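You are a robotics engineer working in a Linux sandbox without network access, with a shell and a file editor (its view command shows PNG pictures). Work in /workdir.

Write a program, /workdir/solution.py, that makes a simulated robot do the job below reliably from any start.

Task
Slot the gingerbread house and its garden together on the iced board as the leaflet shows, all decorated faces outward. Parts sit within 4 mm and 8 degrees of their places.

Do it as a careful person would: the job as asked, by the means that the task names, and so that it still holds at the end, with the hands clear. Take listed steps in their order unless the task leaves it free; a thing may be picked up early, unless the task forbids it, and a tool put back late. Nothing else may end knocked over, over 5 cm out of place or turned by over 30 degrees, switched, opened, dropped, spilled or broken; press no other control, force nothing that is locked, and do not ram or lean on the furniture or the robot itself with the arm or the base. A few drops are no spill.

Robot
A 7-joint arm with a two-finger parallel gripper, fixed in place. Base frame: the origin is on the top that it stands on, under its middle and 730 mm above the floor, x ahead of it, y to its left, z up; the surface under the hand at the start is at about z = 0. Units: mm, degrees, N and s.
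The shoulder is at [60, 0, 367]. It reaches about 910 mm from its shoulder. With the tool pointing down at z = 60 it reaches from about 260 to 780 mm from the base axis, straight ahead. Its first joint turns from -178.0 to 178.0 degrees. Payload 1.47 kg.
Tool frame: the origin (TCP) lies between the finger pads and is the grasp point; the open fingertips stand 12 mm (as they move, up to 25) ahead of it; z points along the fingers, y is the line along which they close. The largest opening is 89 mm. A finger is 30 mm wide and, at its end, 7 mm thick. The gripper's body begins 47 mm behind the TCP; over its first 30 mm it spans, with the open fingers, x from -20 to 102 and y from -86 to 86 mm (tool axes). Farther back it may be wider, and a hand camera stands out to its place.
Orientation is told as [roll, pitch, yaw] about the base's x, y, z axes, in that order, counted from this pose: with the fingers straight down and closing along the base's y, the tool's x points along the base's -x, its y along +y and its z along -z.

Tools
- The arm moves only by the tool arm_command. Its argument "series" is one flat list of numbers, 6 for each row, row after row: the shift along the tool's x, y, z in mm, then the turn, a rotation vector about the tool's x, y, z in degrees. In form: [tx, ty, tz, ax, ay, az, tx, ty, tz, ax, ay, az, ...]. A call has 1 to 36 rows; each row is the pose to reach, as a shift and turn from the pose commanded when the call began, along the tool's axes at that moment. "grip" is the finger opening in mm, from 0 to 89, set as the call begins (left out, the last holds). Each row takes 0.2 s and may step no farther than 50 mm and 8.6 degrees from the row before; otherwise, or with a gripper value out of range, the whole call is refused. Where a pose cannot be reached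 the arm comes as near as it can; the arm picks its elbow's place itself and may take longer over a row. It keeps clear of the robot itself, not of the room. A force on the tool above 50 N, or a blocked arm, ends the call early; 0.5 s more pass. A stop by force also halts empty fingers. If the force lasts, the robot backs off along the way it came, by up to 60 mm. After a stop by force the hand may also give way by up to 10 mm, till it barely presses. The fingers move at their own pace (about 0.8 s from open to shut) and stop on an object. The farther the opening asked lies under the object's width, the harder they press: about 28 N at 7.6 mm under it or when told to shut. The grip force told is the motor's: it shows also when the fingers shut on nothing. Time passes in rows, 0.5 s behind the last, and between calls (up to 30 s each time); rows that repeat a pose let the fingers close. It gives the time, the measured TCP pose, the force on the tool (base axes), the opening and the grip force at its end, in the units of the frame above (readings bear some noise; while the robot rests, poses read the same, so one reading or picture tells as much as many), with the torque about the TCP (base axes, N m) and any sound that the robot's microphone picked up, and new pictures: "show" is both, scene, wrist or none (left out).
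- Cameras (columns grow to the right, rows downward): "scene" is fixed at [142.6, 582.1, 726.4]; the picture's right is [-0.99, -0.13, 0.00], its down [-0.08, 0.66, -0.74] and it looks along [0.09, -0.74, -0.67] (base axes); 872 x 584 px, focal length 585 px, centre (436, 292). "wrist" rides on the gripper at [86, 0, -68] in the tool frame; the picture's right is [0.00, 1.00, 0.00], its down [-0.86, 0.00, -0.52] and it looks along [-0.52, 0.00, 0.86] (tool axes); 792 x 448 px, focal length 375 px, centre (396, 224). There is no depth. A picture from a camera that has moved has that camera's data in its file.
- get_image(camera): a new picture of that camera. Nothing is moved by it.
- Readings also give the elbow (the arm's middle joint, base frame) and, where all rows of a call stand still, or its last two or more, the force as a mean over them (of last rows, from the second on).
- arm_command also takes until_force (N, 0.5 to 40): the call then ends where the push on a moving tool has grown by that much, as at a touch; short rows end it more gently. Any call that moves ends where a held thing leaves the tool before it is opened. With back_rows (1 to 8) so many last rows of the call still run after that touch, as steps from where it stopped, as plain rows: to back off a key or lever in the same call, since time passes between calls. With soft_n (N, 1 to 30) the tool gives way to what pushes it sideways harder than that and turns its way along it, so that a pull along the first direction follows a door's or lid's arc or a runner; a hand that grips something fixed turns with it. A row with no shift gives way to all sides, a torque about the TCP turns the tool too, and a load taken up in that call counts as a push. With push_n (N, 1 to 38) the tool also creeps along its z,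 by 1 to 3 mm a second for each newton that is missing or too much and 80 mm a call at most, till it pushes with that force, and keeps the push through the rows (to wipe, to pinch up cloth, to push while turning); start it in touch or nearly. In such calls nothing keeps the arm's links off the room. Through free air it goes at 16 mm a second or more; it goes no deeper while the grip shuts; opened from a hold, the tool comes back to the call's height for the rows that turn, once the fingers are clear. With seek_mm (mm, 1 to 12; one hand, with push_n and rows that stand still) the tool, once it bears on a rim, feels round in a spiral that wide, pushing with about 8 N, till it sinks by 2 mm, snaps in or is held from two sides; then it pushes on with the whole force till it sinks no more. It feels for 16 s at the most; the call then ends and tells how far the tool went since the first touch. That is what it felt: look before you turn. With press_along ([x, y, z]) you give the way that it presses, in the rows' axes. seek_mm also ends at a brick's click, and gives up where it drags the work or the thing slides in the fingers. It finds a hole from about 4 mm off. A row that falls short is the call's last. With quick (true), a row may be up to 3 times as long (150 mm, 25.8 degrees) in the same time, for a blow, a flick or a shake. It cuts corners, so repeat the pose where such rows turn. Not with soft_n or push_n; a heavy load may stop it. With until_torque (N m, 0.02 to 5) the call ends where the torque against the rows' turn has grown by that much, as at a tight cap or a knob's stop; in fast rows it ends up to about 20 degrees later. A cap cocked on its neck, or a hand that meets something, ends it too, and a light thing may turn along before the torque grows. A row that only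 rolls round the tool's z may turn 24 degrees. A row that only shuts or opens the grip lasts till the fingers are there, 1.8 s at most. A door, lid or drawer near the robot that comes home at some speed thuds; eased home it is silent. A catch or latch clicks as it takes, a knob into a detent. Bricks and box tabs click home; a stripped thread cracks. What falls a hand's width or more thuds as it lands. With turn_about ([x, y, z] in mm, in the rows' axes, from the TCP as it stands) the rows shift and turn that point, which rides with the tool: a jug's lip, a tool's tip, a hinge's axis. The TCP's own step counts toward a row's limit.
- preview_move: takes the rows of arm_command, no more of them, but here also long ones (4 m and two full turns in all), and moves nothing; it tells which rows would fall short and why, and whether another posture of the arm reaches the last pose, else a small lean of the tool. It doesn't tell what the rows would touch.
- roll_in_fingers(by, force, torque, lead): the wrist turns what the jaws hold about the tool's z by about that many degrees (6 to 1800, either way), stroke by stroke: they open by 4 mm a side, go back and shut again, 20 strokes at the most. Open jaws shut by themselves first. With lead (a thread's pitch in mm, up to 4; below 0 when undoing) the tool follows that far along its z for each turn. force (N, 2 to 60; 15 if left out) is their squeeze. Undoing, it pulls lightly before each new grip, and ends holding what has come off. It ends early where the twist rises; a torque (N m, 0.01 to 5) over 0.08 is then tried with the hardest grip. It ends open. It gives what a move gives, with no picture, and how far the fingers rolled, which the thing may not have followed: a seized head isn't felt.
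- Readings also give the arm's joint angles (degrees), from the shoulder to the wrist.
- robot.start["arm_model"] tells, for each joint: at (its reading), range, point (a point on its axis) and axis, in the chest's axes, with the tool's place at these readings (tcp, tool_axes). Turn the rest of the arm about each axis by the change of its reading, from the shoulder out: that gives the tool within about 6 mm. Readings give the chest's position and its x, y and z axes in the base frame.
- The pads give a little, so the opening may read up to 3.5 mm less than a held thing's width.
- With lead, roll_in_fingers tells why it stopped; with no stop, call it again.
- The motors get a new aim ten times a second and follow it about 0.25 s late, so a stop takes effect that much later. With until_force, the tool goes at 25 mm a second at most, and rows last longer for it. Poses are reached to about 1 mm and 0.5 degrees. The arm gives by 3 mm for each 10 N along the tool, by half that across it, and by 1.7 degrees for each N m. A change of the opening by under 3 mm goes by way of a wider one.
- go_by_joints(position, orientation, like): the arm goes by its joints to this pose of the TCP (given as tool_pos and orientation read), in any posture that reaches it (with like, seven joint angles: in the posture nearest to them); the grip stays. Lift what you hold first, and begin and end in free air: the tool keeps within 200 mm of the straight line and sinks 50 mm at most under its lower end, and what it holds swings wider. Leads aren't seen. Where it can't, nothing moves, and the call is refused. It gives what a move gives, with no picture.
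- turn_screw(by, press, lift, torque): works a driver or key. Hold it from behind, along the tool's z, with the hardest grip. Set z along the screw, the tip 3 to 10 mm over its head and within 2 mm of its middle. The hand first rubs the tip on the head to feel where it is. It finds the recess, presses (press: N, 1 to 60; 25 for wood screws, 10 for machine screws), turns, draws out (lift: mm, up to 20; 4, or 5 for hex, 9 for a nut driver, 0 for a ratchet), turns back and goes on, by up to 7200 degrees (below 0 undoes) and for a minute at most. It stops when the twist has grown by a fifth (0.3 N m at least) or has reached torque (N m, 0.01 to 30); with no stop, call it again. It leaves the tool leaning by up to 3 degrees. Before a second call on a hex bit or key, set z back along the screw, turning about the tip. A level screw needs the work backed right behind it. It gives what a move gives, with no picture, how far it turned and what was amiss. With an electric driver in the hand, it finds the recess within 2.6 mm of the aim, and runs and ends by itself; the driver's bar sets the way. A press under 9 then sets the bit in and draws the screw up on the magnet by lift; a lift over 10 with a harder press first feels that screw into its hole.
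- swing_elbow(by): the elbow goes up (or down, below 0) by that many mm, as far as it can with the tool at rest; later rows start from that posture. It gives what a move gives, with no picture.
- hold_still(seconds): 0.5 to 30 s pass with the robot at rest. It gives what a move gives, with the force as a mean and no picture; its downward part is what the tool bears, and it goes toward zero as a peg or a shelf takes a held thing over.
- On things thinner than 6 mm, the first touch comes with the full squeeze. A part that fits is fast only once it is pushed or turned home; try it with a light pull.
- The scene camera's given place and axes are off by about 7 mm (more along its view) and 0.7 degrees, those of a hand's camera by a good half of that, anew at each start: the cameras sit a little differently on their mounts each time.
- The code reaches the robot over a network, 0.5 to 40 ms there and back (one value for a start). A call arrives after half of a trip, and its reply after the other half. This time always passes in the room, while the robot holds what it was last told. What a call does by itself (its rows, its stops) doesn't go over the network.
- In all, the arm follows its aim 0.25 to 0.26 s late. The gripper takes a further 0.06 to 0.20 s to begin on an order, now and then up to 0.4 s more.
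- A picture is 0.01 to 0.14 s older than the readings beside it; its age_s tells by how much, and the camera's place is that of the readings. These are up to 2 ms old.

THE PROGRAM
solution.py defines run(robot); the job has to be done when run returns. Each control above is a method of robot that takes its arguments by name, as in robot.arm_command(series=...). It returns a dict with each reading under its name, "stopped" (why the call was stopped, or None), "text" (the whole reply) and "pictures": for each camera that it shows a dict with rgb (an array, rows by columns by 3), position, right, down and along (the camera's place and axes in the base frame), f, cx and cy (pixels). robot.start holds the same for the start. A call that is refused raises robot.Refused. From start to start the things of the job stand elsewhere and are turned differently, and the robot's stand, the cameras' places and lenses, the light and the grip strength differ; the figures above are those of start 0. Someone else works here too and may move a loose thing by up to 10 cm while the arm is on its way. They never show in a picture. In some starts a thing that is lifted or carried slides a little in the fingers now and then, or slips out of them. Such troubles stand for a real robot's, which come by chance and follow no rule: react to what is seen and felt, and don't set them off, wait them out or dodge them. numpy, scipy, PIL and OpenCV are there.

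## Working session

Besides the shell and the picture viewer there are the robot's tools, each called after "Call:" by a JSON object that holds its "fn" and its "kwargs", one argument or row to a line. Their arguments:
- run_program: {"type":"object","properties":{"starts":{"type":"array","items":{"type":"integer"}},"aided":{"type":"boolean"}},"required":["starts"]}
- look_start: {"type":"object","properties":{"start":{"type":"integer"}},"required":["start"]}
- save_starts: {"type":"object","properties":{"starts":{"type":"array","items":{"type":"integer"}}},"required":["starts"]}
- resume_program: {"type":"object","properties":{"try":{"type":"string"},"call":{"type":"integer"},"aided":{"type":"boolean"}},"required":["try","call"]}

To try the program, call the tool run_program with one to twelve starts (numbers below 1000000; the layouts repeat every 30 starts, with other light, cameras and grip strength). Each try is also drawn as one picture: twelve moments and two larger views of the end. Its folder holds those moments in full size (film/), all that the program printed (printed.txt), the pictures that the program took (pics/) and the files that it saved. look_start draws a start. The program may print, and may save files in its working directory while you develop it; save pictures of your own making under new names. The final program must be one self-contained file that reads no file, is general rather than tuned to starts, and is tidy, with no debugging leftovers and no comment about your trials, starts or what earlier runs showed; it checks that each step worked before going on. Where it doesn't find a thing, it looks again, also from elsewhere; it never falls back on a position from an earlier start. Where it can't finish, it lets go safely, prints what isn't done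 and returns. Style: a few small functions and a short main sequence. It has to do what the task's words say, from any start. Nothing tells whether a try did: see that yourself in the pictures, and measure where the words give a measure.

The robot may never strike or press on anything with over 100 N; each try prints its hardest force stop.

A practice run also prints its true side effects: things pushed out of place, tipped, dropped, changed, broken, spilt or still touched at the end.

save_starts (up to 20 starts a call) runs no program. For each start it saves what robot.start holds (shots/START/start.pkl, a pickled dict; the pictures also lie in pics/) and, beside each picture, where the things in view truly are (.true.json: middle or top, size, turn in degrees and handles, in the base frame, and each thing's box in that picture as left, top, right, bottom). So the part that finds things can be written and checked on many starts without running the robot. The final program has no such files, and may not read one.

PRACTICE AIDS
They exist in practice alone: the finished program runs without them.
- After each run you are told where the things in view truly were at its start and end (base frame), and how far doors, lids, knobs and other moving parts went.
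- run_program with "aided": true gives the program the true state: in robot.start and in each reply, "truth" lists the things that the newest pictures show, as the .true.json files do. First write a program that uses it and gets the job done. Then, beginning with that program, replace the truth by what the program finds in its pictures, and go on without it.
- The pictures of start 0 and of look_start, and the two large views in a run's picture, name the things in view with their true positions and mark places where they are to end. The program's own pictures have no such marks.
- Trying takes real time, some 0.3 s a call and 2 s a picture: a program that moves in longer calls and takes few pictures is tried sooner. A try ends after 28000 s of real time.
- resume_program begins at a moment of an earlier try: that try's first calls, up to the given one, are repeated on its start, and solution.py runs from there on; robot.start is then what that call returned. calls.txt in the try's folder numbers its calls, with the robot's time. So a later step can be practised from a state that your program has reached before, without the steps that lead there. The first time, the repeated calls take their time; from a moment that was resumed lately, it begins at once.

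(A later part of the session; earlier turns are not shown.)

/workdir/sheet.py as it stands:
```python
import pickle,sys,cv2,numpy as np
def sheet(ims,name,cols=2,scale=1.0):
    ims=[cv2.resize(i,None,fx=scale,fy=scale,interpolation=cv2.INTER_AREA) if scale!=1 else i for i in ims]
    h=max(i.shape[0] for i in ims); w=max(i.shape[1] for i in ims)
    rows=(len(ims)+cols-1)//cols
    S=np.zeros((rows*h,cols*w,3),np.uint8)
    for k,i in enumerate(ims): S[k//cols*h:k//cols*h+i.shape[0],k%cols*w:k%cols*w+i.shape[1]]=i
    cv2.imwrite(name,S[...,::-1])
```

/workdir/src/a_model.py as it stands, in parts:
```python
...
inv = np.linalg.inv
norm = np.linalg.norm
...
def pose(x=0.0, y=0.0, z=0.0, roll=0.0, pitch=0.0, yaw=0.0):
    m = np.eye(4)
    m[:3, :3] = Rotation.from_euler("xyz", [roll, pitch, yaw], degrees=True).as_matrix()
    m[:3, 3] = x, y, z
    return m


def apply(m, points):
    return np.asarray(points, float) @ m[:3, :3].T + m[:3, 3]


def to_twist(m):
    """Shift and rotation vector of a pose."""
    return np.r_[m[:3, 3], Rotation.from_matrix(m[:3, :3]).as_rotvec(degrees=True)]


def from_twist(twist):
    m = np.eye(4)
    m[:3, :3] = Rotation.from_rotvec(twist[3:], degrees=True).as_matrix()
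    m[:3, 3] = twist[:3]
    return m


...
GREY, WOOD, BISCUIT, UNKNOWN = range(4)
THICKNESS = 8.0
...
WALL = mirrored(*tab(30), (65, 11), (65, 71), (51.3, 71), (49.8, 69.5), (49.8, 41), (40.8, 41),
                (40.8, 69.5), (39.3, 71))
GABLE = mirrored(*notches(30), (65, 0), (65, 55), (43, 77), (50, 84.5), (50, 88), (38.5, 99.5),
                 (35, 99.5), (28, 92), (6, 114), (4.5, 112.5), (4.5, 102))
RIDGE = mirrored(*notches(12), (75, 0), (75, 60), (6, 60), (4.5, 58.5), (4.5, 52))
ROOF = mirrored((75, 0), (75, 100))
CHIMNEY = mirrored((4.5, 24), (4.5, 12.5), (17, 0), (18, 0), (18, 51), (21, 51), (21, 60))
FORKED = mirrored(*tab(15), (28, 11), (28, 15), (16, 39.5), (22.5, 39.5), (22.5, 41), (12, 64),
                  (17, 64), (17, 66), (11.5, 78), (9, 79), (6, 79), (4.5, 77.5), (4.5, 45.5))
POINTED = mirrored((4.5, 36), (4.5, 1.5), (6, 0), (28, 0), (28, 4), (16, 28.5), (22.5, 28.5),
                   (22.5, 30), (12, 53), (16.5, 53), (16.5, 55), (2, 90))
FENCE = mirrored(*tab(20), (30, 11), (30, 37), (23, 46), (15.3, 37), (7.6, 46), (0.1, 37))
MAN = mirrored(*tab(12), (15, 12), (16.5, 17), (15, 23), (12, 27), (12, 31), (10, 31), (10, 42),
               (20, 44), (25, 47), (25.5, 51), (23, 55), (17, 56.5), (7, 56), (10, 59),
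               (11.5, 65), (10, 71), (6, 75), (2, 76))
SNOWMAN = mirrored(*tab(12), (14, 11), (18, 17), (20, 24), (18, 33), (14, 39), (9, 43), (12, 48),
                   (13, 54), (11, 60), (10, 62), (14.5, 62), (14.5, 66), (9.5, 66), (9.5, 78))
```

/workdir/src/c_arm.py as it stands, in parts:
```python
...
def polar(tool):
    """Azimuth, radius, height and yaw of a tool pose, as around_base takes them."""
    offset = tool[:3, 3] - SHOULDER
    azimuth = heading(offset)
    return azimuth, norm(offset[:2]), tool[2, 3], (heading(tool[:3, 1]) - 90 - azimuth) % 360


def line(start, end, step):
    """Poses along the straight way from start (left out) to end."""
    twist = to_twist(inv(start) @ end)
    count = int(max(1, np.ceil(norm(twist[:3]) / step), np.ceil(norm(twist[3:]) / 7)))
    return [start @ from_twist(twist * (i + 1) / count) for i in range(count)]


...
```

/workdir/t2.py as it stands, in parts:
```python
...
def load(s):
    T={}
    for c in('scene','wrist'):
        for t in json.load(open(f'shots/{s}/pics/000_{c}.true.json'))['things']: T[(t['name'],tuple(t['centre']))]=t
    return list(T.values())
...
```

View /workdir/v/a.png

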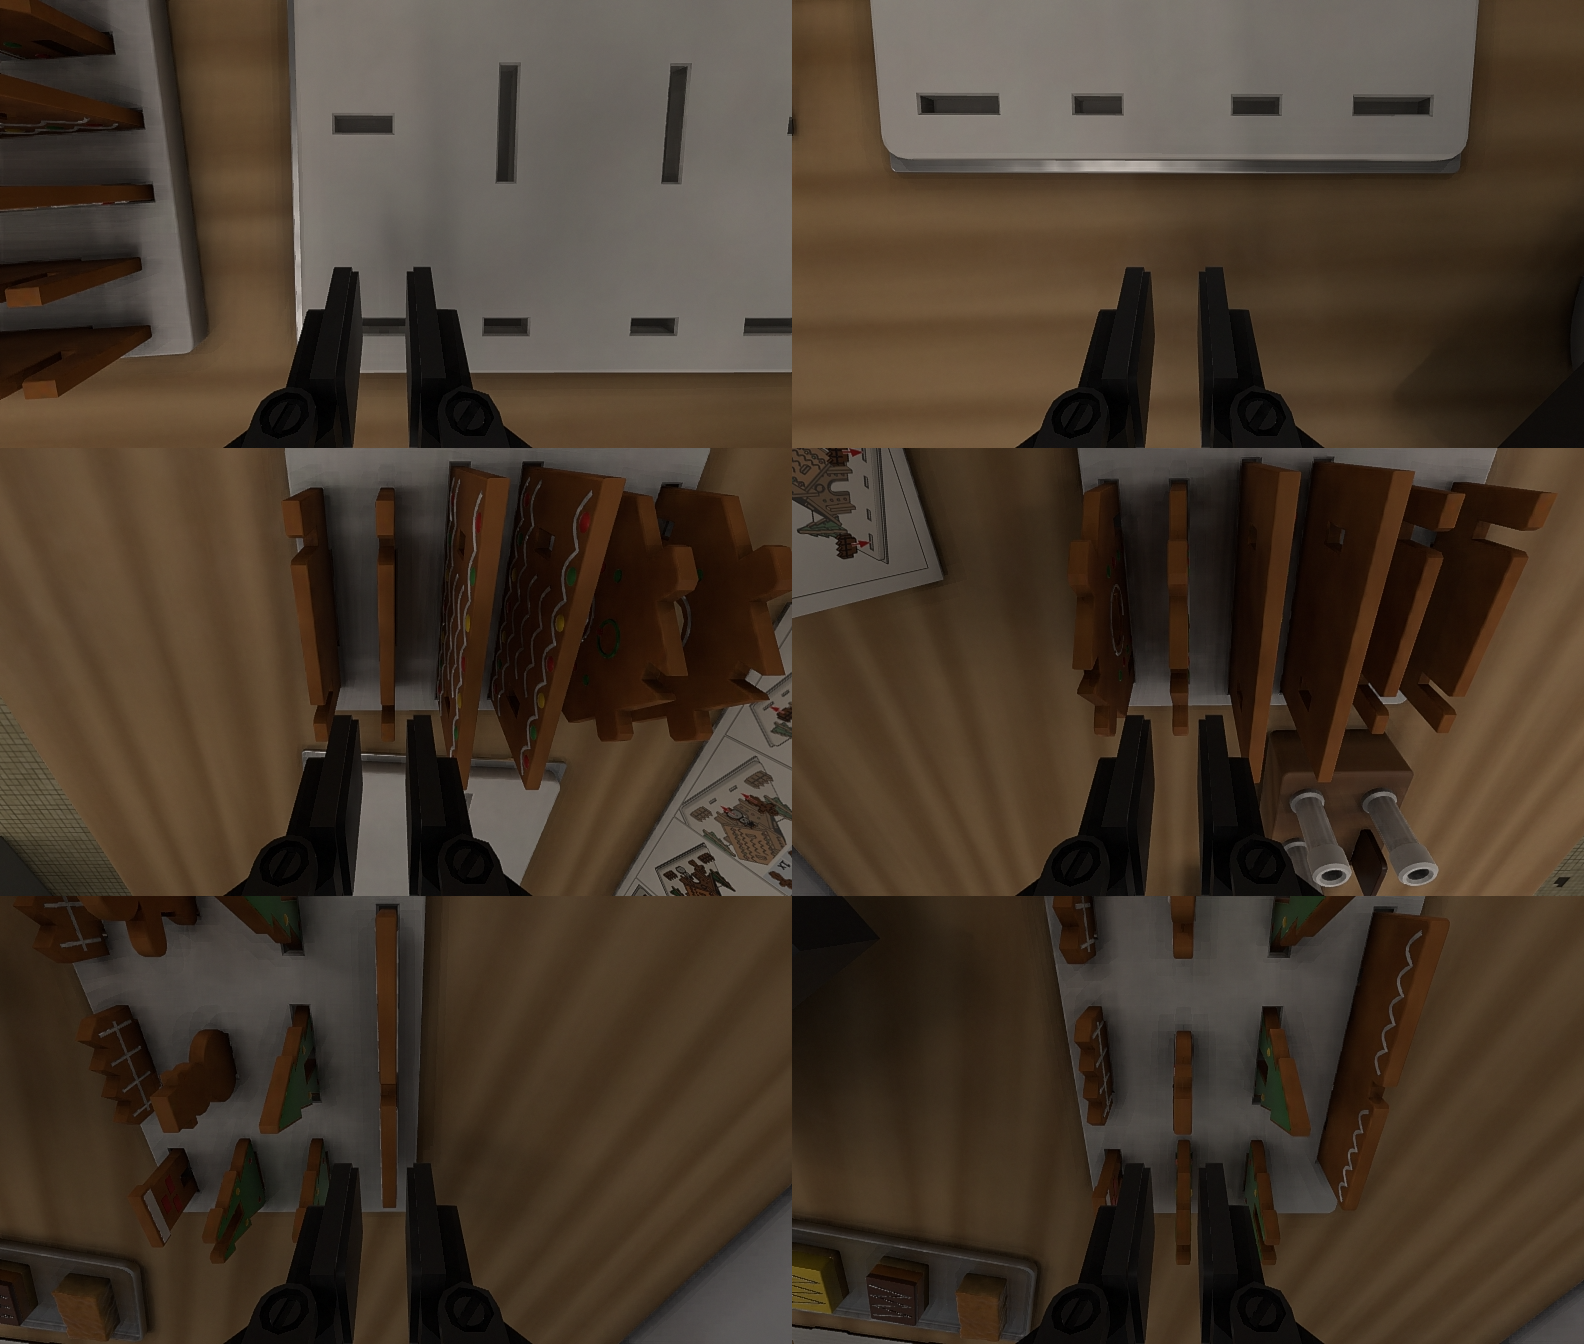

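```bash
cd /workdir; python3 - <<'E'
import pickle,numpy as np,cv2,sys
sys.path.insert(0,'src')
exec(open('src/a_model.py').read())
from sheet import sheet
ims=[]
for s in (17,14,7):
    L,F,TT=pickle.load(open(f'runs/015_start{s}/log.pkl','rb'))
    for k,cy in (('big',-58.5),('small',-72)):
        l=[l for l in L if l['tag']==k][-1]; c=l['pic']
        g=np.mgrid[-170:170:.7,-170:170:.7]; P=np.stack([g[1],cy-g[0],np.full_like(g[0],18)],-1)
        P=apply(F[k],P)-c['position']; z=P@c['along']; u=c['cx']+c['f']*(P@c['right'])/z; v=c['cy']+c['f']*(P@c['down'])/z
        im=cv2.remap(np.array(c['rgb']),u.astype('f4'),v.astype('f4'),cv2.INTER_LINEAR); im=np.clip(im*1.8,0,255).astype('u1')
        for t in range(-150,151,50):
            p=int((t+170)/.7); cv2.line(im,(p,0),(p,486),(0,255,255),1); cv2.line(im,(0,p),(486,p),(0,255,255),1)
        ims.append(im)
sheet(ims[::2]+ims[1::2],'v/a.png',3)
E
```

```text
(no output)
```

View /workdir/v/a.png

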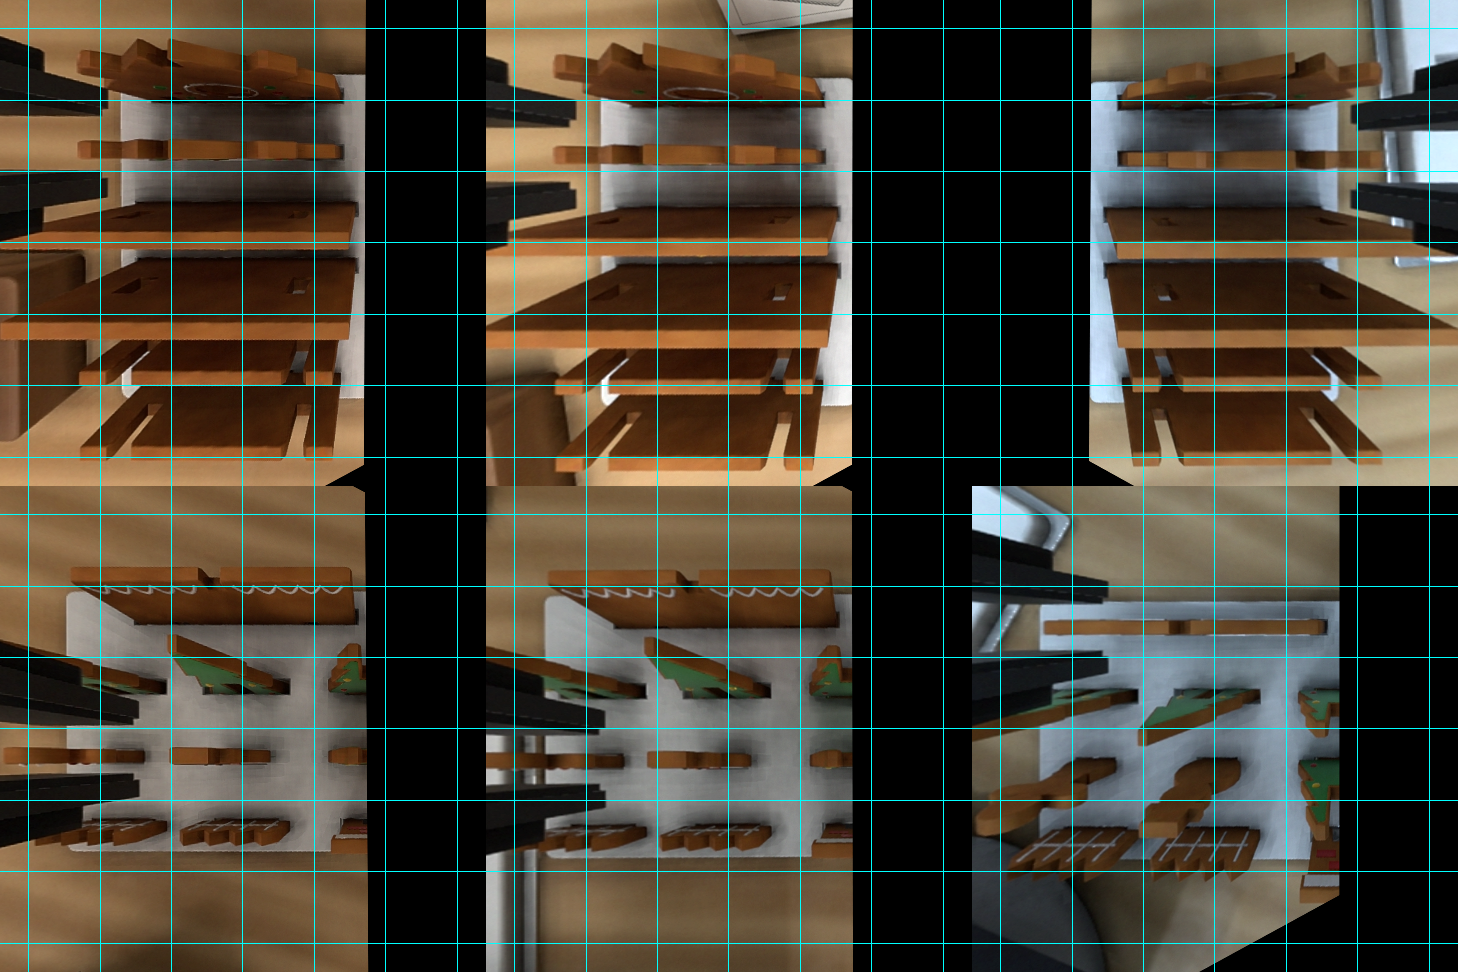

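```bash
cd /workdir; cat > src/b_vision.py <<'E'


# ---------------------------------------------------------------- seeing

class Solid:
    """An outline in the x-z plane, thickened along y, with points sampled along its edges."""

    def __init__(self, kind, outline, thickness=THICKNESS, place=np.eye(4)):
        self.kind = kind
        faces = [np.insert(outline, 1, side * thickness / 2, axis=1) for side in (-1, 1)]
        self.faces = apply(place, faces)
        starts = np.vstack([*self.faces, self.faces[0]])
        spans = np.vstack([*np.roll(self.faces, -1, axis=1), self.faces[1]]) - starts
        counts = (norm(spans, axis=1) / 2.5).astype(int)
        shares = np.concatenate([(np.arange(n) + 0.5) / n for n in counts if n])
        spans = np.repeat(spans, counts, axis=0)
        self.points = np.repeat(starts, counts, axis=0) + spans * shares[:, None]
        self.tangents = spans / norm(spans, axis=1, keepdims=True)


def slab(half_x, half_y, bottom, top, radius):
    """A flat grey block with rounded corners."""
    turns = np.radians([quarter + a for quarter in (0, 90, 180, 270) for a in (0, 30, 60, 90)])
    centres = np.repeat([(1, 1), (-1, 1), (-1, -1), (1, -1)], 4, axis=0) * [half_x - radius, half_y - radius]
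    outline = centres + radius * np.c_[np.cos(turns), np.sin(turns)]
    return Solid(GREY, outline, top - bottom, pose(z=(top + bottom) / 2, roll=90))


def finger(side, opening):
    outline = np.array([(-2, 28), (10, 28), (11, 18), (18, 17), (22, -12), (45, -30), (-2, -30)])
    return Solid(UNKNOWN, (outline + [opening / 2, 0]) * [side, 1], 36, pose(yaw=90))


def sample(image, pixels, outside=np.nan, how=cv2.INTER_LINEAR):
    """The image at a two-dimensional array of pixels."""
    return cv2.remap(image, pixels.astype(np.float32), None, how, borderValue=outside)


class View:
    """A picture, reduced to its warmth: low on icing and racks, higher on wood, highest on biscuit."""
    FINE = 3

    def __init__(self, picture, hidden=()):
        red, green, blue = np.log(np.asarray(picture["rgb"], np.float32) + 6).transpose(2, 0, 1)
        self.warmth = red - blue + 3 * np.maximum(green - red - 0.15, 0)
        self.brightness = green
        self.camera = np.eye(4)
        self.camera[:3] = np.transpose([picture[k] for k in ("right", "down", "along", "position")])
        self.focal, self.centre = picture["f"], np.array([picture["cx"], picture["cy"]]) - 0.5
        self.hidden = hidden

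    def project(self, points, place, mount):
        seen = apply(inv(self.camera @ mount) @ place, points)
        return self.centre + self.focal * seen[..., :2] / np.maximum(seen[..., 2:], 5)

    def render(self, solids, mount):
        """The class that each pixel would show, on a finer grid; solids are (solid, place, floor)."""
        image = np.full(np.array(self.warmth.shape) * self.FINE, WOOD, np.uint8)
        for solid, place, floor in sorted([*solids, *self.hidden], key=lambda s: s[0].kind):
            faces = np.maximum(apply(place, solid.faces), [-np.inf, -np.inf, floor])
            near, far = np.round(self.project(faces, np.eye(4), mount) * self.FINE * 8).astype(np.int32)
            sides = np.stack([near, far, np.roll(far, 1, 0), np.roll(near, 1, 0)], axis=1)
            for polygon in (near, far, *sides):
                cv2.fillPoly(image, [polygon], solid.kind, shift=3)
        return image

    def classes(self, image, pixels):
        return sample(image, pixels * self.FINE, UNKNOWN, cv2.INTER_NEAREST)

    def match(self, solids, place, image, mount, reach):
        """Finds the silhouette of the solids within so many pixels of where it is expected.

        Gives the points (in the frame of place), the normals and the pixels where they were found,
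        and how many were looked for.
        """
        points, tangents, kinds = [], [], []
        for solid, at, floor in solids:
            clear = apply(at, solid.points)[:, 2] > floor + 2
            points.append(apply(inv(place) @ at, solid.points[clear]))
            tangents.append(solid.tangents[clear] @ (inv(place) @ at)[:3, :3].T)
            kinds.append(np.full(clear.sum(), solid.kind))
        points, tangents, kinds = map(np.concatenate, (points, tangents, kinds))
        pixels = self.project(points, place, mount)
        normals = (self.project(points + tangents, place, mount) - pixels) @ [[0, 1], [-1, 0]]
        normals /= norm(normals, axis=1, keepdims=True) + 1e-9
        steps = np.array([-3, -0.5, 0.5, 3])[:, None]
        a, b, c, d = self.classes(image, pixels[:, None] + normals[:, None] * steps).T.astype(int)
        edge = (a == b) & (c == d) & (b != c) & (np.maximum(b, c) < UNKNOWN) & ((b == kinds) | (c == kinds))
        points, pixels, normals = points[edge], pixels[edge], (normals * np.sign(c - b)[:, None])[edge]
        if not edge.any():
            return points, normals, pixels, 0
        steps = np.arange(-reach - 2, reach + 2.1, 0.5)
        profile = sample(self.warmth, pixels[:, None] + normals[:, None] * steps[:, None])
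        rise = np.nan_to_num(profile[:, 6:] - profile[:, :-6])
        best = 1 + np.argmax((rise * (1 - 0.4 * (steps[3:-3] / reach) ** 2))[:, 1:-1], axis=1)
        before, peak, after = (rise[np.arange(len(best)), best + k] for k in (-1, 0, 1))
        found = (peak > 0.2) & (peak >= np.maximum(before, after))
        offset = steps[3:-3][best] + 0.25 * (after - before) / np.maximum(2 * peak - before - after, 1e-6)
        return points[found], normals[found], (pixels + normals * offset[:, None])[found], len(found)
E
cat > dev.py <<'E'
import pickle,numpy as np,cv2,time
from sheet import sheet
for f in ('a_model','b_vision','c_arm'): exec(open(f'src/{f}.py').read())
BIGP=[(GABLE,0,97.5,6),(GABLE,0,58.5,6),(ROOF,0,19.5,6),(ROOF,0,-19.5,6),(WALL,0,-58.5,7),(WALL,0,-97.5,7)]
SMALLP=[(RIDGE,0,72,6),(POINTED,-85,24,6),(POINTED,0,24,6),(FORKED,85,24,7),(FORKED,85,-24,7),(MAN,-85,-24,6),(SNOWMAN,0,-24,6),(FENCE,-85,-72,7),(FENCE,0,-72,7),(CHIMNEY,85,-72,6)]
def load(s):
    L,F,TT=pickle.load(open(f'runs/015_start{s}/log.pkl','rb'))
    F={'board':F['board'],'big':F['big']@pose(y=-58.5),'small':F['small']@pose(y=-72)}
    V=[]
    for l in L:
        v=View(l['pic'],[(finger(k,l['grip']),l['at'],-np.inf) for k in (-1,1)]); v.rgb=np.array(l['pic']['rgb']); v.tag=l['tag']; v.at=l['at']; V.append(v)
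    return V,F
def overlay(v,image,gain=1.6,k=1):
    im=cv2.resize(np.clip(v.rgb*gain,0,255).astype('u1'),None,fx=3,fy=3,interpolation=cv2.INTER_CUBIC)
    im=np.roll(im,(-1,-1),(0,1))
    e=(image!=np.roll(image,1,0))|(image!=np.roll(image,1,1))
    im[e]=(0,255,255); return im
E
cat > t4.py <<'E'
exec(open('dev.py').read())
body={'board':[slab(165,117.5,0,3,3),slab(160,112.5,3,17,10)],'big':[slab(88,113,0,16,6)],'small':[slab(124,90,0,16,6)]}
parts={'board':[],'big':[(Solid(BISCUIT,o),pose(x,y,z)) for o,x,y,z in BIGP],'small':[(Solid(BISCUIT,o),pose(x,y,z)) for o,x,y,z in SMALLP]}
def solids(k,P): return [(s,P,-np.inf) for s in body[k]]+[(s,P@p,18) for s,p in parts[k]]
def fit(V,F,mount,reaches,free=True,names=None):
    names=names or list(F); F=dict(F)
    for reach in reaches:
        M=[]
        for v in V:
            im=v.render(sum((solids(k,F[k]) for k in F),[]),mount)
            for k in names:
                m=v.match(solids(k,F[k]),F[k],im,mount,reach)
                if len(m[0]): M.append((v,k,m))
        def unpack(x): return {k:F[k]@pose(x[3*i],x[3*i+1],yaw=x[3*i+2]) for i,k in enumerate(names)},(mount@from_twist(x[-6:]) if free else mount)
        def res(x):
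            G,m=unpack(x)
            return np.concatenate([((v.project(p,G[k],m)-q)*n).sum(1) for v,k,(p,n,q,_) in M]+[x*.02])
        r=least_squares(res,np.zeros(3*len(names)+6*free),loss='cauchy',f_scale=reach/5,max_nfev=15)
        G,mount=unpack(r.x); F.update(G)
    e=r.fun[:-len(r.x)]
    return F,mount,(len(e),sum(m[2][3] for m in M),np.median(abs(e)),(abs(e)<1).mean())
if __name__=='__main__':
  np.set_printoptions(precision=2,suppress=True,linewidth=150); R={}
  for s in (17,14,7,26,16,21):
    V,F0=load(s); t=time.time()
    F,mount,q=fit(V,F0,np.eye(4),(14,7,4,2.5,2.5)); R[s]=F,mount
    print(s,'mount',to_twist(mount),np.array(q),'t %.1f'%(time.time()-t),[to_twist(inv(F0[k])@F[k])[[0,1,5]] for k in F])
  pickle.dump(R,open('v/R.pkl','wb'))
E
python3 t4.py
```

```text
17 mount [ 3.18  1.11  3.85 -0.16  0.28  0.23] [ 7312.   11687.       0.4      0.86] t 2.4 [array([-0.53, -0.12, -0.22]), array([-0.74,  0.17, -0.06]), array([-0.43,  0.25, -0.11])]
14 mount [ 1.72 -2.07  3.83 -0.05 -0.15  0.22] [ 6093.   10460.       0.43     0.83] t 2.0 [array([-0.5 ,  0.15,  0.28]), array([-0.36,  0.22, -0.09]), array([-0.14,  0.31, -0.03])]
7 mount [ 0.03 -0.34  0.4  -0.28 -0.27  0.13] [ 5884.   10961.       0.42     0.83] t 2.2 [array([-0.56, -0.54, -0.32]), array([-1.23,  0.38, -0.  ]), array([-0.08,  0.29, -0.02])]
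26 mount [-1.58  1.13  2.12 -0.39  0.14  0.17] [ 6355.   10610.       0.43     0.82] t 2.3 [array([ 0.78, -0.38, -0.59]), array([ 0.02, -0.21,  0.02]), array([ 0.45, -0.02,  0.02])]
16 mount [-2.37 -2.97 -9.84  0.05 -0.02 -0.05] [ 6214.   10519.       0.43     0.83] t 1.9 [array([-0.1 ,  0.41, -0.51]), array([ 0.12, -0.41,  0.15]), array([ 0.08, -0.06, -0.09])]
21 mount [-1.78  0.1  -1.76 -0.28 -0.02 -0.08] [ 7654.   12077.       0.41     0.86] t 2.5 [array([ 1.47, -0.21,  0.01]), array([ 0.21, -0.1 ,  0.21]), array([ 0.38,  0.01, -0.04])]
```

```bash
cd /workdir; cat > t5.py <<'E'
exec(open('t4.py').read().split("if __name__")[0])
import sys
s=int(sys.argv[1]); V,_=load(s); F,mount=pickle.load(open('v/R.pkl','rb'))[s]
ims=[]
for i in map(int,sys.argv[2:]):
    v=V[i]; im=v.render(sum((solids(k,F[k]) for k in F),[]),mount); o=overlay(v,im)
    for k in F:
        p,n,q,_=v.match(solids(k,F[k]),F[k],im,mount,2.5)
        for a in q: cv2.circle(o,tuple(np.round(a*3).astype(int)),1,(255,0,255),-1)
    ims.append(o[:1100,500:2300])
sheet(ims,'v/a.png',1)
E
python3 t5.py 17 17
```

```text
(no output)
```

View /workdir/v/a.png

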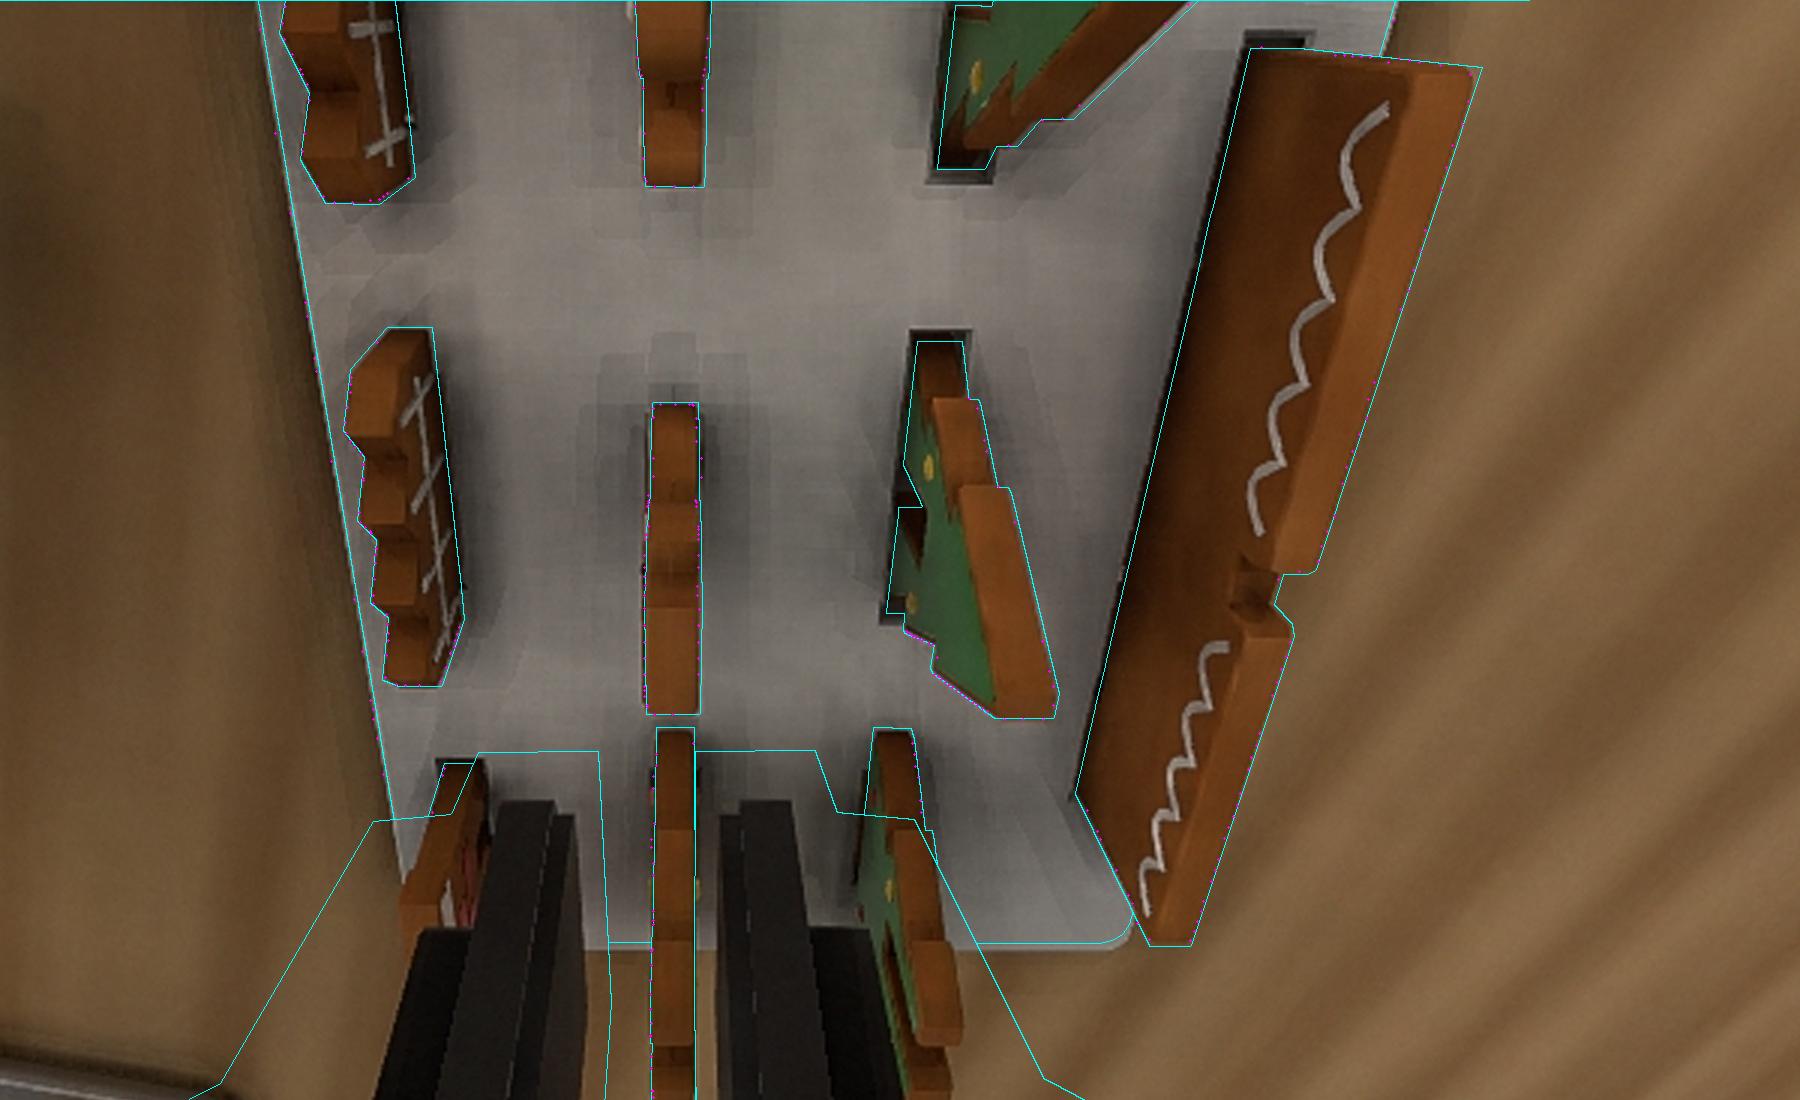

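```bash
cd /workdir; cat > t6.py <<'E'
exec(open('t4.py').read().split("if __name__")[0])
np.set_printoptions(precision=2,suppress=True,linewidth=150)
R=pickle.load(open('v/R.pkl','rb')); D={s:load(s)[0] for s in R}
G=np.array([[165,117.5,3],[160,112.5,17],[88,113,16],[124,90,16]],float); owner=['board','board','big','small']; bot=[0,3,0,0]; rad=[3,10,6,6]
for it in range(4):
    sl=[slab(g[0],g[1],b,g[2],r) for g,b,r in zip(G,bot,rad)]
    body={'board':sl[:2],'big':sl[2:3],'small':sl[3:]}
    M=[]
    for si,s in enumerate(R):
        F,mount=R[s]
        for v in D[s]:
            im=v.render(sum((solids(k,F[k]) for k in F),[]),mount)
            for j,k in enumerate(owner):
                m=v.match([(sl[j],F[k],-np.inf)],F[k],im,mount,3)
                if len(m[0]): M.append((si,v,k,j,m))
            for k in ('big','small'):
                m=v.match(solids(k,F[k])[1:],F[k],im,mount,3)
                if len(m[0]): M.append((si,v,k,-1,m))
    names=['board','big','small']; S=list(R)
    def unpack(x):
        out=[]
        for si,s in enumerate(S):
            y=x[15*si:15*si+15]; out.append(({k:R[s][0][k]@pose(y[3*i],y[3*i+1],yaw=y[3*i+2]) for i,k in enumerate(names)},R[s][1]@from_twist(y[9:])))
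        return out
    def res(x):
        U=unpack(x); g=x[90:102].reshape(4,3); e=[]
        for si,v,k,j,(p,n,q,_) in M:
            if j>=0: p=p*[1+g[j,0]/G[j,0],1+g[j,1]/G[j,1],1]+np.outer(p[:,2]>G[j,2]-.1,[0,0,g[j,2]])
            u=v.project(p,U[si][0][k],U[si][1])-v.centre; u=u*(1+x[102]*.001+x[103]*.001*(u**2).sum(1,keepdims=True)/375**2)+v.centre
            e.append(((u-q)*n).sum(1)+(x[104] if j<0 else 0))
        return np.concatenate(e+[x*.05])
    r=least_squares(res,np.zeros(105),loss='cauchy',f_scale=.6,max_nfev=6)
    for s,u in zip(S,unpack(r.x)): R[s]=u
    G+=r.x[90:102].reshape(4,3); print(G.ravel(),r.x[102:],np.median(abs(r.fun)),len(r.fun))
for s in S: print(s,to_twist(R[s][1]),[to_twist(inv(load(s)[1][k])@R[s][0][k])[[0,1,5]] for k in names])
pickle.dump(R,open('v/R2.pkl','wb'))
E
time python3 t6.py
```

```text
[165.42 117.9    2.54 160.53 112.86  14.54  87.64 112.83  17.26 124.59  90.16  17.87] [3.92 1.05 0.58] 0.31880230023307154 44653
[165.55 117.99   2.38 159.5  112.    15.6   87.49 112.79  17.52 124.87  90.23  17.68] [ 4.43 -0.18  0.62] 0.2988904937723317 46045
[165.56 118.01   2.51 158.78 111.44  16.53  87.42 112.78  17.58 124.96  90.26  17.6 ] [ 4.53 -0.53  0.64] 0.2981751820610167 46223
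[165.5  118.     2.79 158.51 111.22  16.93  87.25 112.76  17.73 124.98  90.27  17.59] [ 4.39 -0.69  0.64] 0.2953269024318518 46734
17 [ 3.15  1.55  3.3  -0.02  0.31  0.22] [array([-0.36,  0.32, -0.18]), array([-0.6 ,  0.15, -0.02]), array([-0.49,  0.28, -0.03])]
14 [ 1.72 -2.14  3.33  0.05 -0.13  0.18] [array([-0.06,  0.06,  0.36]), array([ 0.1 ,  0.19, -0.05]), array([-0.04,  0.19,  0.13])]
7 [ 0.08 -0.08 -0.03 -0.15 -0.25  0.11] [array([ 0.04, -0.15, -0.37]), array([0.14, 0.51, 0.03]), array([ 0.11,  0.05, -0.07])]
26 [-1.62  1.58  1.49 -0.23  0.11  0.08] [array([ 0.7 ,  0.02, -0.41]), array([ 0.4 , -0.17,  0.14]), array([ 0.5 , -0.07,  0.02])]
16 [ -2.29  -3.07 -10.13   0.08  -0.04  -0.09] [array([ 0.06, -0.15, -0.47]), array([ 0.06, -0.48,  0.18]), array([ 0.15, -0.19,  0.01])]
21 [-1.66 -0.08 -2.02 -0.28 -0.05 -0.07] [array([ 0.73, -0.81, -0.06]), array([ 0.3 , -0.16,  0.14]), array([ 0.32, -0.14, -0.08])]
real	1m53.158s
user	1m41.860s
sys	0m22.225s
```

```bash
cd /workdir; python3 - <<'E'
s=open('src/b_vision.py').read()
old=s[s.index("        steps = np.arange(-reach - 2"):]
new='''        steps = np.arange(-reach - 1.5, reach + 1.6, 0.5)
        profile = sample(self.warmth, pixels[:, None] + normals[:, None] * steps[:, None])
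        rise = np.nan_to_num(profile[:, 6:] - profile[:, :-6]) * (1 - 0.4 * (steps[3:-3] / reach) ** 2)
        pixels = pixels + normals * steps[3 + rise.argmax(axis=1), None]
        offset = self.halfway(pixels, normals)
        found = (rise.max(axis=1) > 0.2) & (abs(offset) < 1.5)
        return points[found], normals[found], (pixels + normals * offset[:, None])[found], len(found)

    def halfway(self, pixels, normals):
        """How far along each normal the colour is halfway between that of the two sides."""
        steps = np.linspace(-3, 3, 13)
        colours = sample(self.rgb, pixels[:, None] + normals[:, None] * steps[:, None], [np.nan] * 3)
        first, last = colours[:, :2].mean(axis=1), colours[:, -2:].mean(axis=1)
        shares = np.einsum("nkc,nc->nk", colours[:, 2:-2] - first[:, None], last - first)
        shares /= ((last - first) ** 2).sum(axis=1, keepdims=True) + 1
        return (0.5 - np.clip(shares, 0, 1)).sum(axis=1) * 0.5
'''
s=s.replace(old,new).replace('''        red, green, blue = np.log(np.asarray(picture["rgb"], np.float32) + 6).transpose(2, 0, 1)''','''        self.rgb = np.asarray(picture["rgb"], np.float32)
        red, green, blue = np.log(self.rgb + 6).transpose(2, 0, 1)''')
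open('src/b_vision.py','w').write(s)
s=open('dev.py').read().replace("v.rgb=np.array(l['pic']['rgb']); ","");open('dev.py','w').write(s)
s=open('t6.py').read().replace("R.pkl","R2.pkl").replace("R2.pkl','wb'","R3.pkl','wb'").replace("range(4)","range(2)").replace("[[165,117.5,3],[160,112.5,17],[88,113,16],[124,90,16]]","[[165,117.5,3],[159,111.5,16],[87.3,112.5,17.5],[124.6,90,17.5]]")
s=s.replace("x[102]*.001","x[105+si]*.001").replace("np.zeros(105)","np.zeros(111)")
open('t6.py','w').write(s)
E
time python3 t6.py
```

```text
[164.82 117.41   3.19 157.66 110.26  17.62  87.31 112.28  17.81 124.24  89.91  18.01] [-0.   -0.82  0.44  2.31  1.75  1.92  2.96  2.74  2.03] 0.31483573802144105 62953
[164.79 117.39   3.24 157.6  110.2   17.66  87.29 112.26  17.8  124.2   89.89  18.01] [ 0.   -0.7   0.44  2.26  1.89  1.78  2.88  2.73  2.3 ] 0.31150264893004104 63079
17 [ 3.25  1.5   4.   -0.03  0.28  0.19] [array([-0.46,  0.09, -0.19]), array([-0.53,  0.1 , -0.  ]), array([-0.44,  0.3 , -0.03])]
14 [ 1.75 -1.87  3.93  0.08 -0.14  0.19] [array([-0.26,  0.06,  0.33]), array([ 0.16,  0.18, -0.03]), array([-0.04,  0.18,  0.14])]
7 [-0.05  0.19  0.54 -0.14 -0.24  0.13] [array([-0.11, -0.26, -0.34]), array([0.25, 0.38, 0.02]), array([ 0.12, -0.04, -0.04])]
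26 [-1.57  1.39  2.   -0.28  0.1   0.07] [array([ 0.78, -0.08, -0.47]), array([ 0.39, -0.19,  0.15]), array([ 0.54, -0.06,  0.02])]
16 [-2.25 -2.84 -9.74  0.1  -0.04 -0.09] [array([ 0.05, -0.01, -0.43]), array([ 0.03, -0.54,  0.16]), array([ 0.13, -0.22,  0.02])]
21 [-1.67 -0.02 -1.4  -0.28 -0.05 -0.07] [array([ 1.  , -0.79, -0.03]), array([ 0.29, -0.19,  0.14]), array([ 0.33, -0.14, -0.07])]
real	1m16.079s
user	1m3.482s
sys	0m20.371s
```

```bash
cd /workdir; sed -i "s/^body=.*/body={'board':[slab(165,117.5,0,3.2,3),slab(157.6,110.2,3,17.7,10)],'big':[slab(87.3,112.3,0,17.9,6)],'small':[slab(124.2,89.9,0,17.9,6)]}/" t4.py; cat > t7.py <<'E'
exec(open('t4.py').read().split("if __name__")[0])
np.set_printoptions(precision=2,suppress=True,linewidth=150)
for s in (17,14,7,26,16,21):
    V,F0=load(s)
    Fa,ma,q=fit(V,F0,np.eye(4),(14,7,4,2.5,2.5))
    F,mount,q=fit(V[:6],F0,np.eye(4),(14,7,4,2.5,2.5))
    print(s,'all',to_twist(ma),'six',to_twist(mount),np.array(q))
    for v in V[3:]:
        k={'cal':'board','close':'board'}.get(v.tag,v.tag)
        a=fit([v],Fa,ma,(4,2.5),False,[k]); b=fit([v],F,mount,(4,2.5),False,[k])
        print('  ',v.tag,'%4d'%polar(v.at)[3],to_twist(inv(Fa[k])@a[0][k])[[0,1,5]],to_twist(inv(Fa[k])@b[0][k])[[0,1,5]],np.array(a[2]))
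E
time python3 t7.py
```

```text
17 all [ 3.2   1.56  4.2  -0.03  0.29  0.21] six [ 3.2   1.61  4.5  -0.02  0.29  0.22] [5030.   5470.      0.24    0.93]
   cal   89 [ 0.02 -0.04 -0.01] [ 0.1  -0.04  0.  ] [425.   491.     0.12   1.  ]
   cal  179 [-0.27  0.2   0.07] [-0.22  0.18  0.07] [355.   355.     0.17   1.  ]
   cal  270 [ 0.37 -0.04 -0.02] [ 0.3  -0.03 -0.  ] [435.   461.     0.17   0.99]
   close   90 [ 0.47 -0.1  -0.09] [ 0.54 -0.18 -0.09] [188.   189.     0.27   1.  ]
   close  106 [ 0.27 -0.37  0.07] [ 0.34 -0.28  0.06] [121.   121.     0.09   1.  ]
   close  111 [-0.11  0.08  0.02] [-0.12  0.18  0.01] [215.   216.     0.29   1.  ]
   close   89 [ 0.08  0.15 -0.03] [ 0.09  0.09 -0.04] [325.   325.     0.29   1.  ]
   close   90 [ 0.15 -0.13  0.07] [ 0.1  -0.19  0.05] [258.   258.     0.22   1.  ]
   close  121 [ 0.01 -0.14 -0.  ] [-0.06 -0.03 -0.01] [121.   121.     0.08   1.  ]
   big  194 [0.33 0.04 0.13] [0.51 0.03 0.13] [611.   658.     0.39   0.89]
   big  204 [-0.04  0.04  0.03] [0.13 0.03 0.01] [589.   658.     0.48   0.83]
   big   24 [-0.01 -0.01  0.03] [-0.2   0.04  0.  ] [601.   646.     0.34   0.88]
   small  292 [-0.33  0.1  -0.01] [-0.22  0.14 -0.01] [568.   597.     0.44   0.84]
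   small  112 [-0.2   0.34  0.01] [-0.33  0.38  0.  ] [556.   573.     0.48   0.8 ]
   small  300 [ 0.19 -0.11 -0.05] [ 0.33 -0.12 -0.05] [493.   504.     0.37   0.91]
   small  120 [ 0.06 -0.18 -0.01] [-0.08 -0.16 -0.01] [514.   530.     0.44   0.81]
14 all [ 1.69 -1.81  3.95  0.09 -0.12  0.19] six [ 1.78 -2.1   4.49  0.03 -0.14  0.19] [5688.   6092.      0.26    0.93]
   cal   90 [ 0.16  0.06 -0.08] [ 0.08 -0.   -0.03] [429.   448.     0.2    0.99]
   cal  179 [0.09 0.01 0.06] [0.27 0.05 0.06] [484.   484.     0.24   0.98]
   cal  269 [ 0.12 -0.05 -0.03] [ 0.22 -0.04 -0.05] [443.   504.     0.15   1.  ]
   big  193 [0.05 0.03 0.02] [ 0.26 -0.01  0.05] [618.   629.     0.36   0.86]
   big  203 [ 0.2  -0.03 -0.02] [ 0.41  0.13 -0.02] [611.   629.     0.47   0.81]
   big   23 [-0.06  0.03 -0.05] [-0.28  0.06 -0.05] [618.   635.     0.32   0.87]
   small  285 [-0.19  0.33 -0.  ] [-0.07  0.45  0.01] [608.   654.     0.52   0.82]
   small  105 [ 0.07  0.24 -0.03] [-0.09  0.3   0.01] [609.   637.     0.59   0.76]
   small  290 [-0.33 -0.13 -0.04] [-0.52 -0.1   0.01] [520.   532.     0.38   0.86]
   small  110 [ 0.12 -0.08  0.04] [-0.03 -0.16  0.03] [580.   594.     0.43   0.82]
7 all [-0.03  0.32  0.74 -0.13 -0.24  0.13] six [-0.55  0.66  0.77 -0.09 -0.18  0.19] [5497.   5891.      0.28    0.92]
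   cal   89 [-0.33 -0.06 -0.04] [-0.34 -0.12 -0.11] [423.   469.     0.15   1.  ]
   cal  180 [-0.22  0.19  0.02] [-0.2   0.14 -0.03] [380.   381.     0.15   1.  ]
   cal  270 [ 0.05 -0.22 -0.03] [ 0.06 -0.17 -0.1 ] [457.   474.     0.24   0.99]
   close   89 [ 0.42  0.16 -0.07] [ 0.29 -0.12 -0.12] [206.   211.     0.18   1.  ]
   close  107 [ 0.3  -0.39 -0.01] [ 0.07 -0.74 -0.08] [111.   112.     0.09   1.  ]
   close  114 [-0.12 -0.39 -0.03] [-0.25 -0.56 -0.1 ] [219.   220.     0.21   1.  ]
   close   89 [ 0.02 -0.    0.  ] [ 0.05 -0.18 -0.05] [236.   326.     0.19   1.  ]
   close   89 [0.26 0.14 0.07] [ 0.25 -0.01  0.02] [215.   303.     0.25   1.  ]
   close   89 [0.2  0.13 0.08] [ 0.19 -0.03  0.03] [231.   331.     0.25   1.  ]
   big  177 [0.25 0.08 0.09] [ 0.44 -0.17  0.06] [609.   616.     0.43   0.83]
   big  189 [ 0.03  0.06 -0.  ] [ 0.18 -0.27 -0.04] [607.   625.     0.46   0.83]
   small  310 [0.12 0.07 0.07] [ 0.18 -0.15  0.04] [562.   606.     0.63   0.8 ]
   small  130 [-0.19  0.17  0.01] [-0.4   0.4  -0.03] [585.   623.     0.56   0.78]
26 all [-1.59  1.35  2.45 -0.28  0.1   0.07] six [-1.33  1.56  2.59 -0.27  0.06  0.05] [5223.   5470.      0.28    0.93]
   cal   90 [-0.11 -0.13 -0.01] [-0.12 -0.03  0.01] [397.   452.     0.21   0.99]
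   cal  179 [-0.1   0.1   0.02] [-0.22  0.08  0.04] [469.   470.     0.13   1.  ]
   cal  269 [-0.14  0.11  0.06] [-0.13 -0.03  0.07] [396.   397.     0.24   0.99]
   close  243 [-0.23 -0.21 -0.06] [-0.21 -0.26 -0.03] [269.   269.     0.22   1.  ]
   close  243 [-0.19 -0.25 -0.06] [-0.17 -0.3  -0.03] [281.   281.     0.21   1.  ]
   close  239 [-0.06 -0.14  0.01] [-0.05 -0.23  0.04] [207.   207.     0.25   1.  ]
   close  261 [ 0.22  0.22 -0.08] [ 0.2   0.06 -0.07] [332.  332.    0.2   1. ]
   close  263 [ 0.22  0.11 -0.07] [ 0.23 -0.08 -0.05] [265.  265.    0.1   1. ]
   close  247 [ 0.13 -0.23  0.05] [ 0.19 -0.39  0.08] [161.   161.     0.19   1.  ]
   big  262 [ 0.09 -0.02 -0.01] [ 0.28  0.1  -0.  ] [607.   630.     0.52   0.81]
   big   83 [-0.14 -0.04  0.11] [-0.35 -0.15  0.11] [592.   666.     0.55   0.77]
   small  175 [0.   0.13 0.01] [-0.08  0.03 -0.02] [559.   577.     0.6    0.69]
   small  183 [-0.36 -0.13  0.05] [-0.56 -0.22  0.05] [526.   546.     0.58   0.73]
16 all [-2.21 -2.67 -9.51  0.14 -0.05 -0.09] six [-1.76 -3.08 -9.17  0.1  -0.1  -0.11] [5065.   5355.      0.29    0.94]
   cal   89 [ 0.45  0.1  -0.01] [ 0.62 -0.01  0.02] [362.   363.     0.23   0.98]
   cal  179 [ 0.16 -0.12  0.03] [ 0.22 -0.01  0.05] [469.   469.     0.17   0.98]
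   cal  270 [-0.06  0.04  0.07] [-0.1   0.08  0.05] [333.   343.     0.26   1.  ]
   big  187 [ 0.01 -0.05  0.01] [-0.01  0.17  0.03] [773.   782.     0.4    0.88]
   big  205 [ 0.18  0.02 -0.06] [ 0.11  0.39 -0.03] [707.   738.     0.47   0.86]
   big   25 [ 0.09  0.11 -0.12] [ 0.12 -0.06 -0.14] [738.   750.     0.42   0.85]
   small  318 [-0.12 -0.02 -0.06] [-0.24  0.31 -0.07] [606.   670.     0.53   0.81]
   small  138 [ 0.01  0.09 -0.04] [ 0.19 -0.06  0.01] [623.   666.     0.54   0.79]
   small  331 [-0.4   0.09  0.05] [-0.6   0.29  0.03] [547.   568.     0.44   0.91]
   small  152 [ 0.06 -0.3   0.06] [ 0.21 -0.56  0.04] [553.   590.     0.42   0.8 ]
21 all [-1.69  0.01 -1.29 -0.28 -0.04 -0.06] six [-1.2   0.18 -0.64 -0.3  -0.11 -0.09] [6386.   6569.      0.29    0.93]
   cal   90 [ 0.11 -0.82 -0.03] [-0.35 -0.46 -0.03] [340.   354.     0.31   0.98]
   cal  179 [-0.06  0.26  0.01] [-0.36 -0.11  0.04] [462.   462.     0.21   1.  ]
   cal  270 [-0.72 -0.06  0.02] [-0.41 -0.17  0.04] [500.   502.     0.24   0.99]
   big  228 [0.05 0.24 0.11] [0.62 0.45 0.12] [633.   645.     0.31   0.89]
   big   48 [-0.06 -0.08 -0.11] [-0.6  -0.33 -0.14] [603.   613.     0.44   0.86]
   big  240 [ 0.17 -0.14 -0.01] [ 0.71  0.2  -0.01] [603.   635.     0.34   0.88]
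   big   60 [-0.11  0.22  0.  ] [-0.69 -0.02  0.03] [605.   624.     0.46   0.87]
   small  324 [-0.24  0.    0.05] [0.17 0.3  0.05] [597.   632.     0.53   0.81]
   small  144 [ 0.09  0.13 -0.05] [-0.4   0.02 -0.05] [599.   624.     0.52   0.78]
   small  332 [-0.19  0.06 -0.03] [ 0.29  0.25 -0.03] [571.   583.     0.39   0.87]
   small  152 [-0.05 -0.2   0.05] [-0.54 -0.44  0.03] [556.   575.     0.41   0.83]
real	0m27.483s
user	0m39.136s
sys	0m2.074s
```

```bash
cd /workdir; cat > t8.py <<'E'
exec(open('t4.py').read().split("if __name__")[0])
np.set_printoptions(precision=2,suppress=True,linewidth=150)
R=pickle.load(open('v/R3.pkl','rb'))
SL=[(-45.3,29.5,9,63),(45.3,29.5,9,63),(-124.5,29.5,33,9),(124.5,29.5,33,9),(-44,-85,27,9),(44,-85,27,9),(-118,-85,43,9),(118,-85,43,9)]
rows=[]
for s in (17,7,26):
    V,_=load(s); F,mount=R[s]; ims=[]
    for x,y,w,h in SL:
        g=np.mgrid[-40:40:.2,-30:30:.2] if h>w else np.mgrid[-15:15:.2,-30:30:.2]
        P=np.stack([x+g[1],y-g[0],np.full_like(g[0],19)],-1); acc=[]
        for v in V:
            if v.tag not in('close','cal'): continue
            Fv=fit([v],F,mount,(2.5,),False,['board'])[0]['board'] if x==-45.3 else v.Fv; v.Fv=Fv
            px=v.project(P,Fv,mount); im=v.render([],mount)
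            if (v.classes(im,px)==UNKNOWN).any(): continue
            a=sample(v.rgb,px,how=cv2.INTER_CUBIC)[...,1]; acc.append(a/np.median(a))
        a=np.mean(acc,0); d=1-a; cy,cx=a.shape[0]//2,a.shape[1]//2
        def ext(p):
            i=np.where(p>.15)[0]; return ((i[0]+i[-1])/2-len(p)/2)*.2,(i[-1]-i[0]+1)*.2
        ex=ext(d[cy-10:cy+10].mean(0)); ey=ext(d[:,cx-10:cx+10].mean(1))
        print(s,len(acc),'x %.1f w %.1f  y %.1f h %.1f'%(x+ex[0],ex[1],y-ey[0],ey[1]))
        im=np.repeat(np.clip(a*200,0,255).astype('u1')[...,None],3,2).copy()
        cv2.rectangle(im,(int(cx-w/.4),int(cy-h/.4)),(int(cx+w/.4),int(cy+h/.4)),(255,0,0),1); ims.append(im)
    rows.append(np.hstack(ims[:2]+[np.vstack([ims[i],ims[i+1],np.zeros((100,300,3),'u1')]) for i in (2,4,6)]))
sheet(rows,'v/a.png',1)
E
time python3 t8.py
```

```text
17 6 x -45.1 w 10.6  y 29.6 h 62.4
17 6 x 44.8 w 10.4  y 30.0 h 63.2
17 3 x -122.4 w 33.2  y 29.8 h 10.4
17 4 x 122.2 w 32.8  y 29.6 h 10.0
17 7 x -42.1 w 27.6  y -82.4 h 11.0
17 7 x 42.2 w 27.0  y -82.2 h 11.0
17 5 x -115.2 w 43.4  y -82.4 h 11.0
17 6 x 115.4 w 43.0  y -82.3 h 10.4
7 5 x -45.0 w 10.8  y 29.7 h 62.2
7 5 x 44.8 w 10.4  y 29.8 h 62.4
7 4 x -122.2 w 33.2  y 29.9 h 10.6
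7 3 x 122.0 w 32.4  y 30.0 h 10.4
7 7 x -42.1 w 27.2  y -82.4 h 10.6
7 8 x 42.2 w 27.0  y -82.2 h 10.6
7 7 x -115.2 w 43.0  y -82.3 h 10.8
7 7 x 115.2 w 43.0  y -82.0 h 10.2
26 5 x -44.9 w 11.0  y 29.9 h 62.6
26 5 x 45.3 w 10.6  y 29.8 h 62.4
26 3 x -122.0 w 33.2  y 30.1 h 11.0
26 4 x 121.9 w 32.2  y 29.8 h 10.0
26 8 x -41.9 w 27.2  y -82.2 h 11.0
26 7 x 42.3 w 26.8  y -82.3 h 10.8
26 7 x -114.9 w 43.2  y -82.2 h 11.0
26 4 x 115.2 w 43.0  y -82.4 h 10.6
real	0m4.825s
user	0m2.798s
sys	0m2.303s
```

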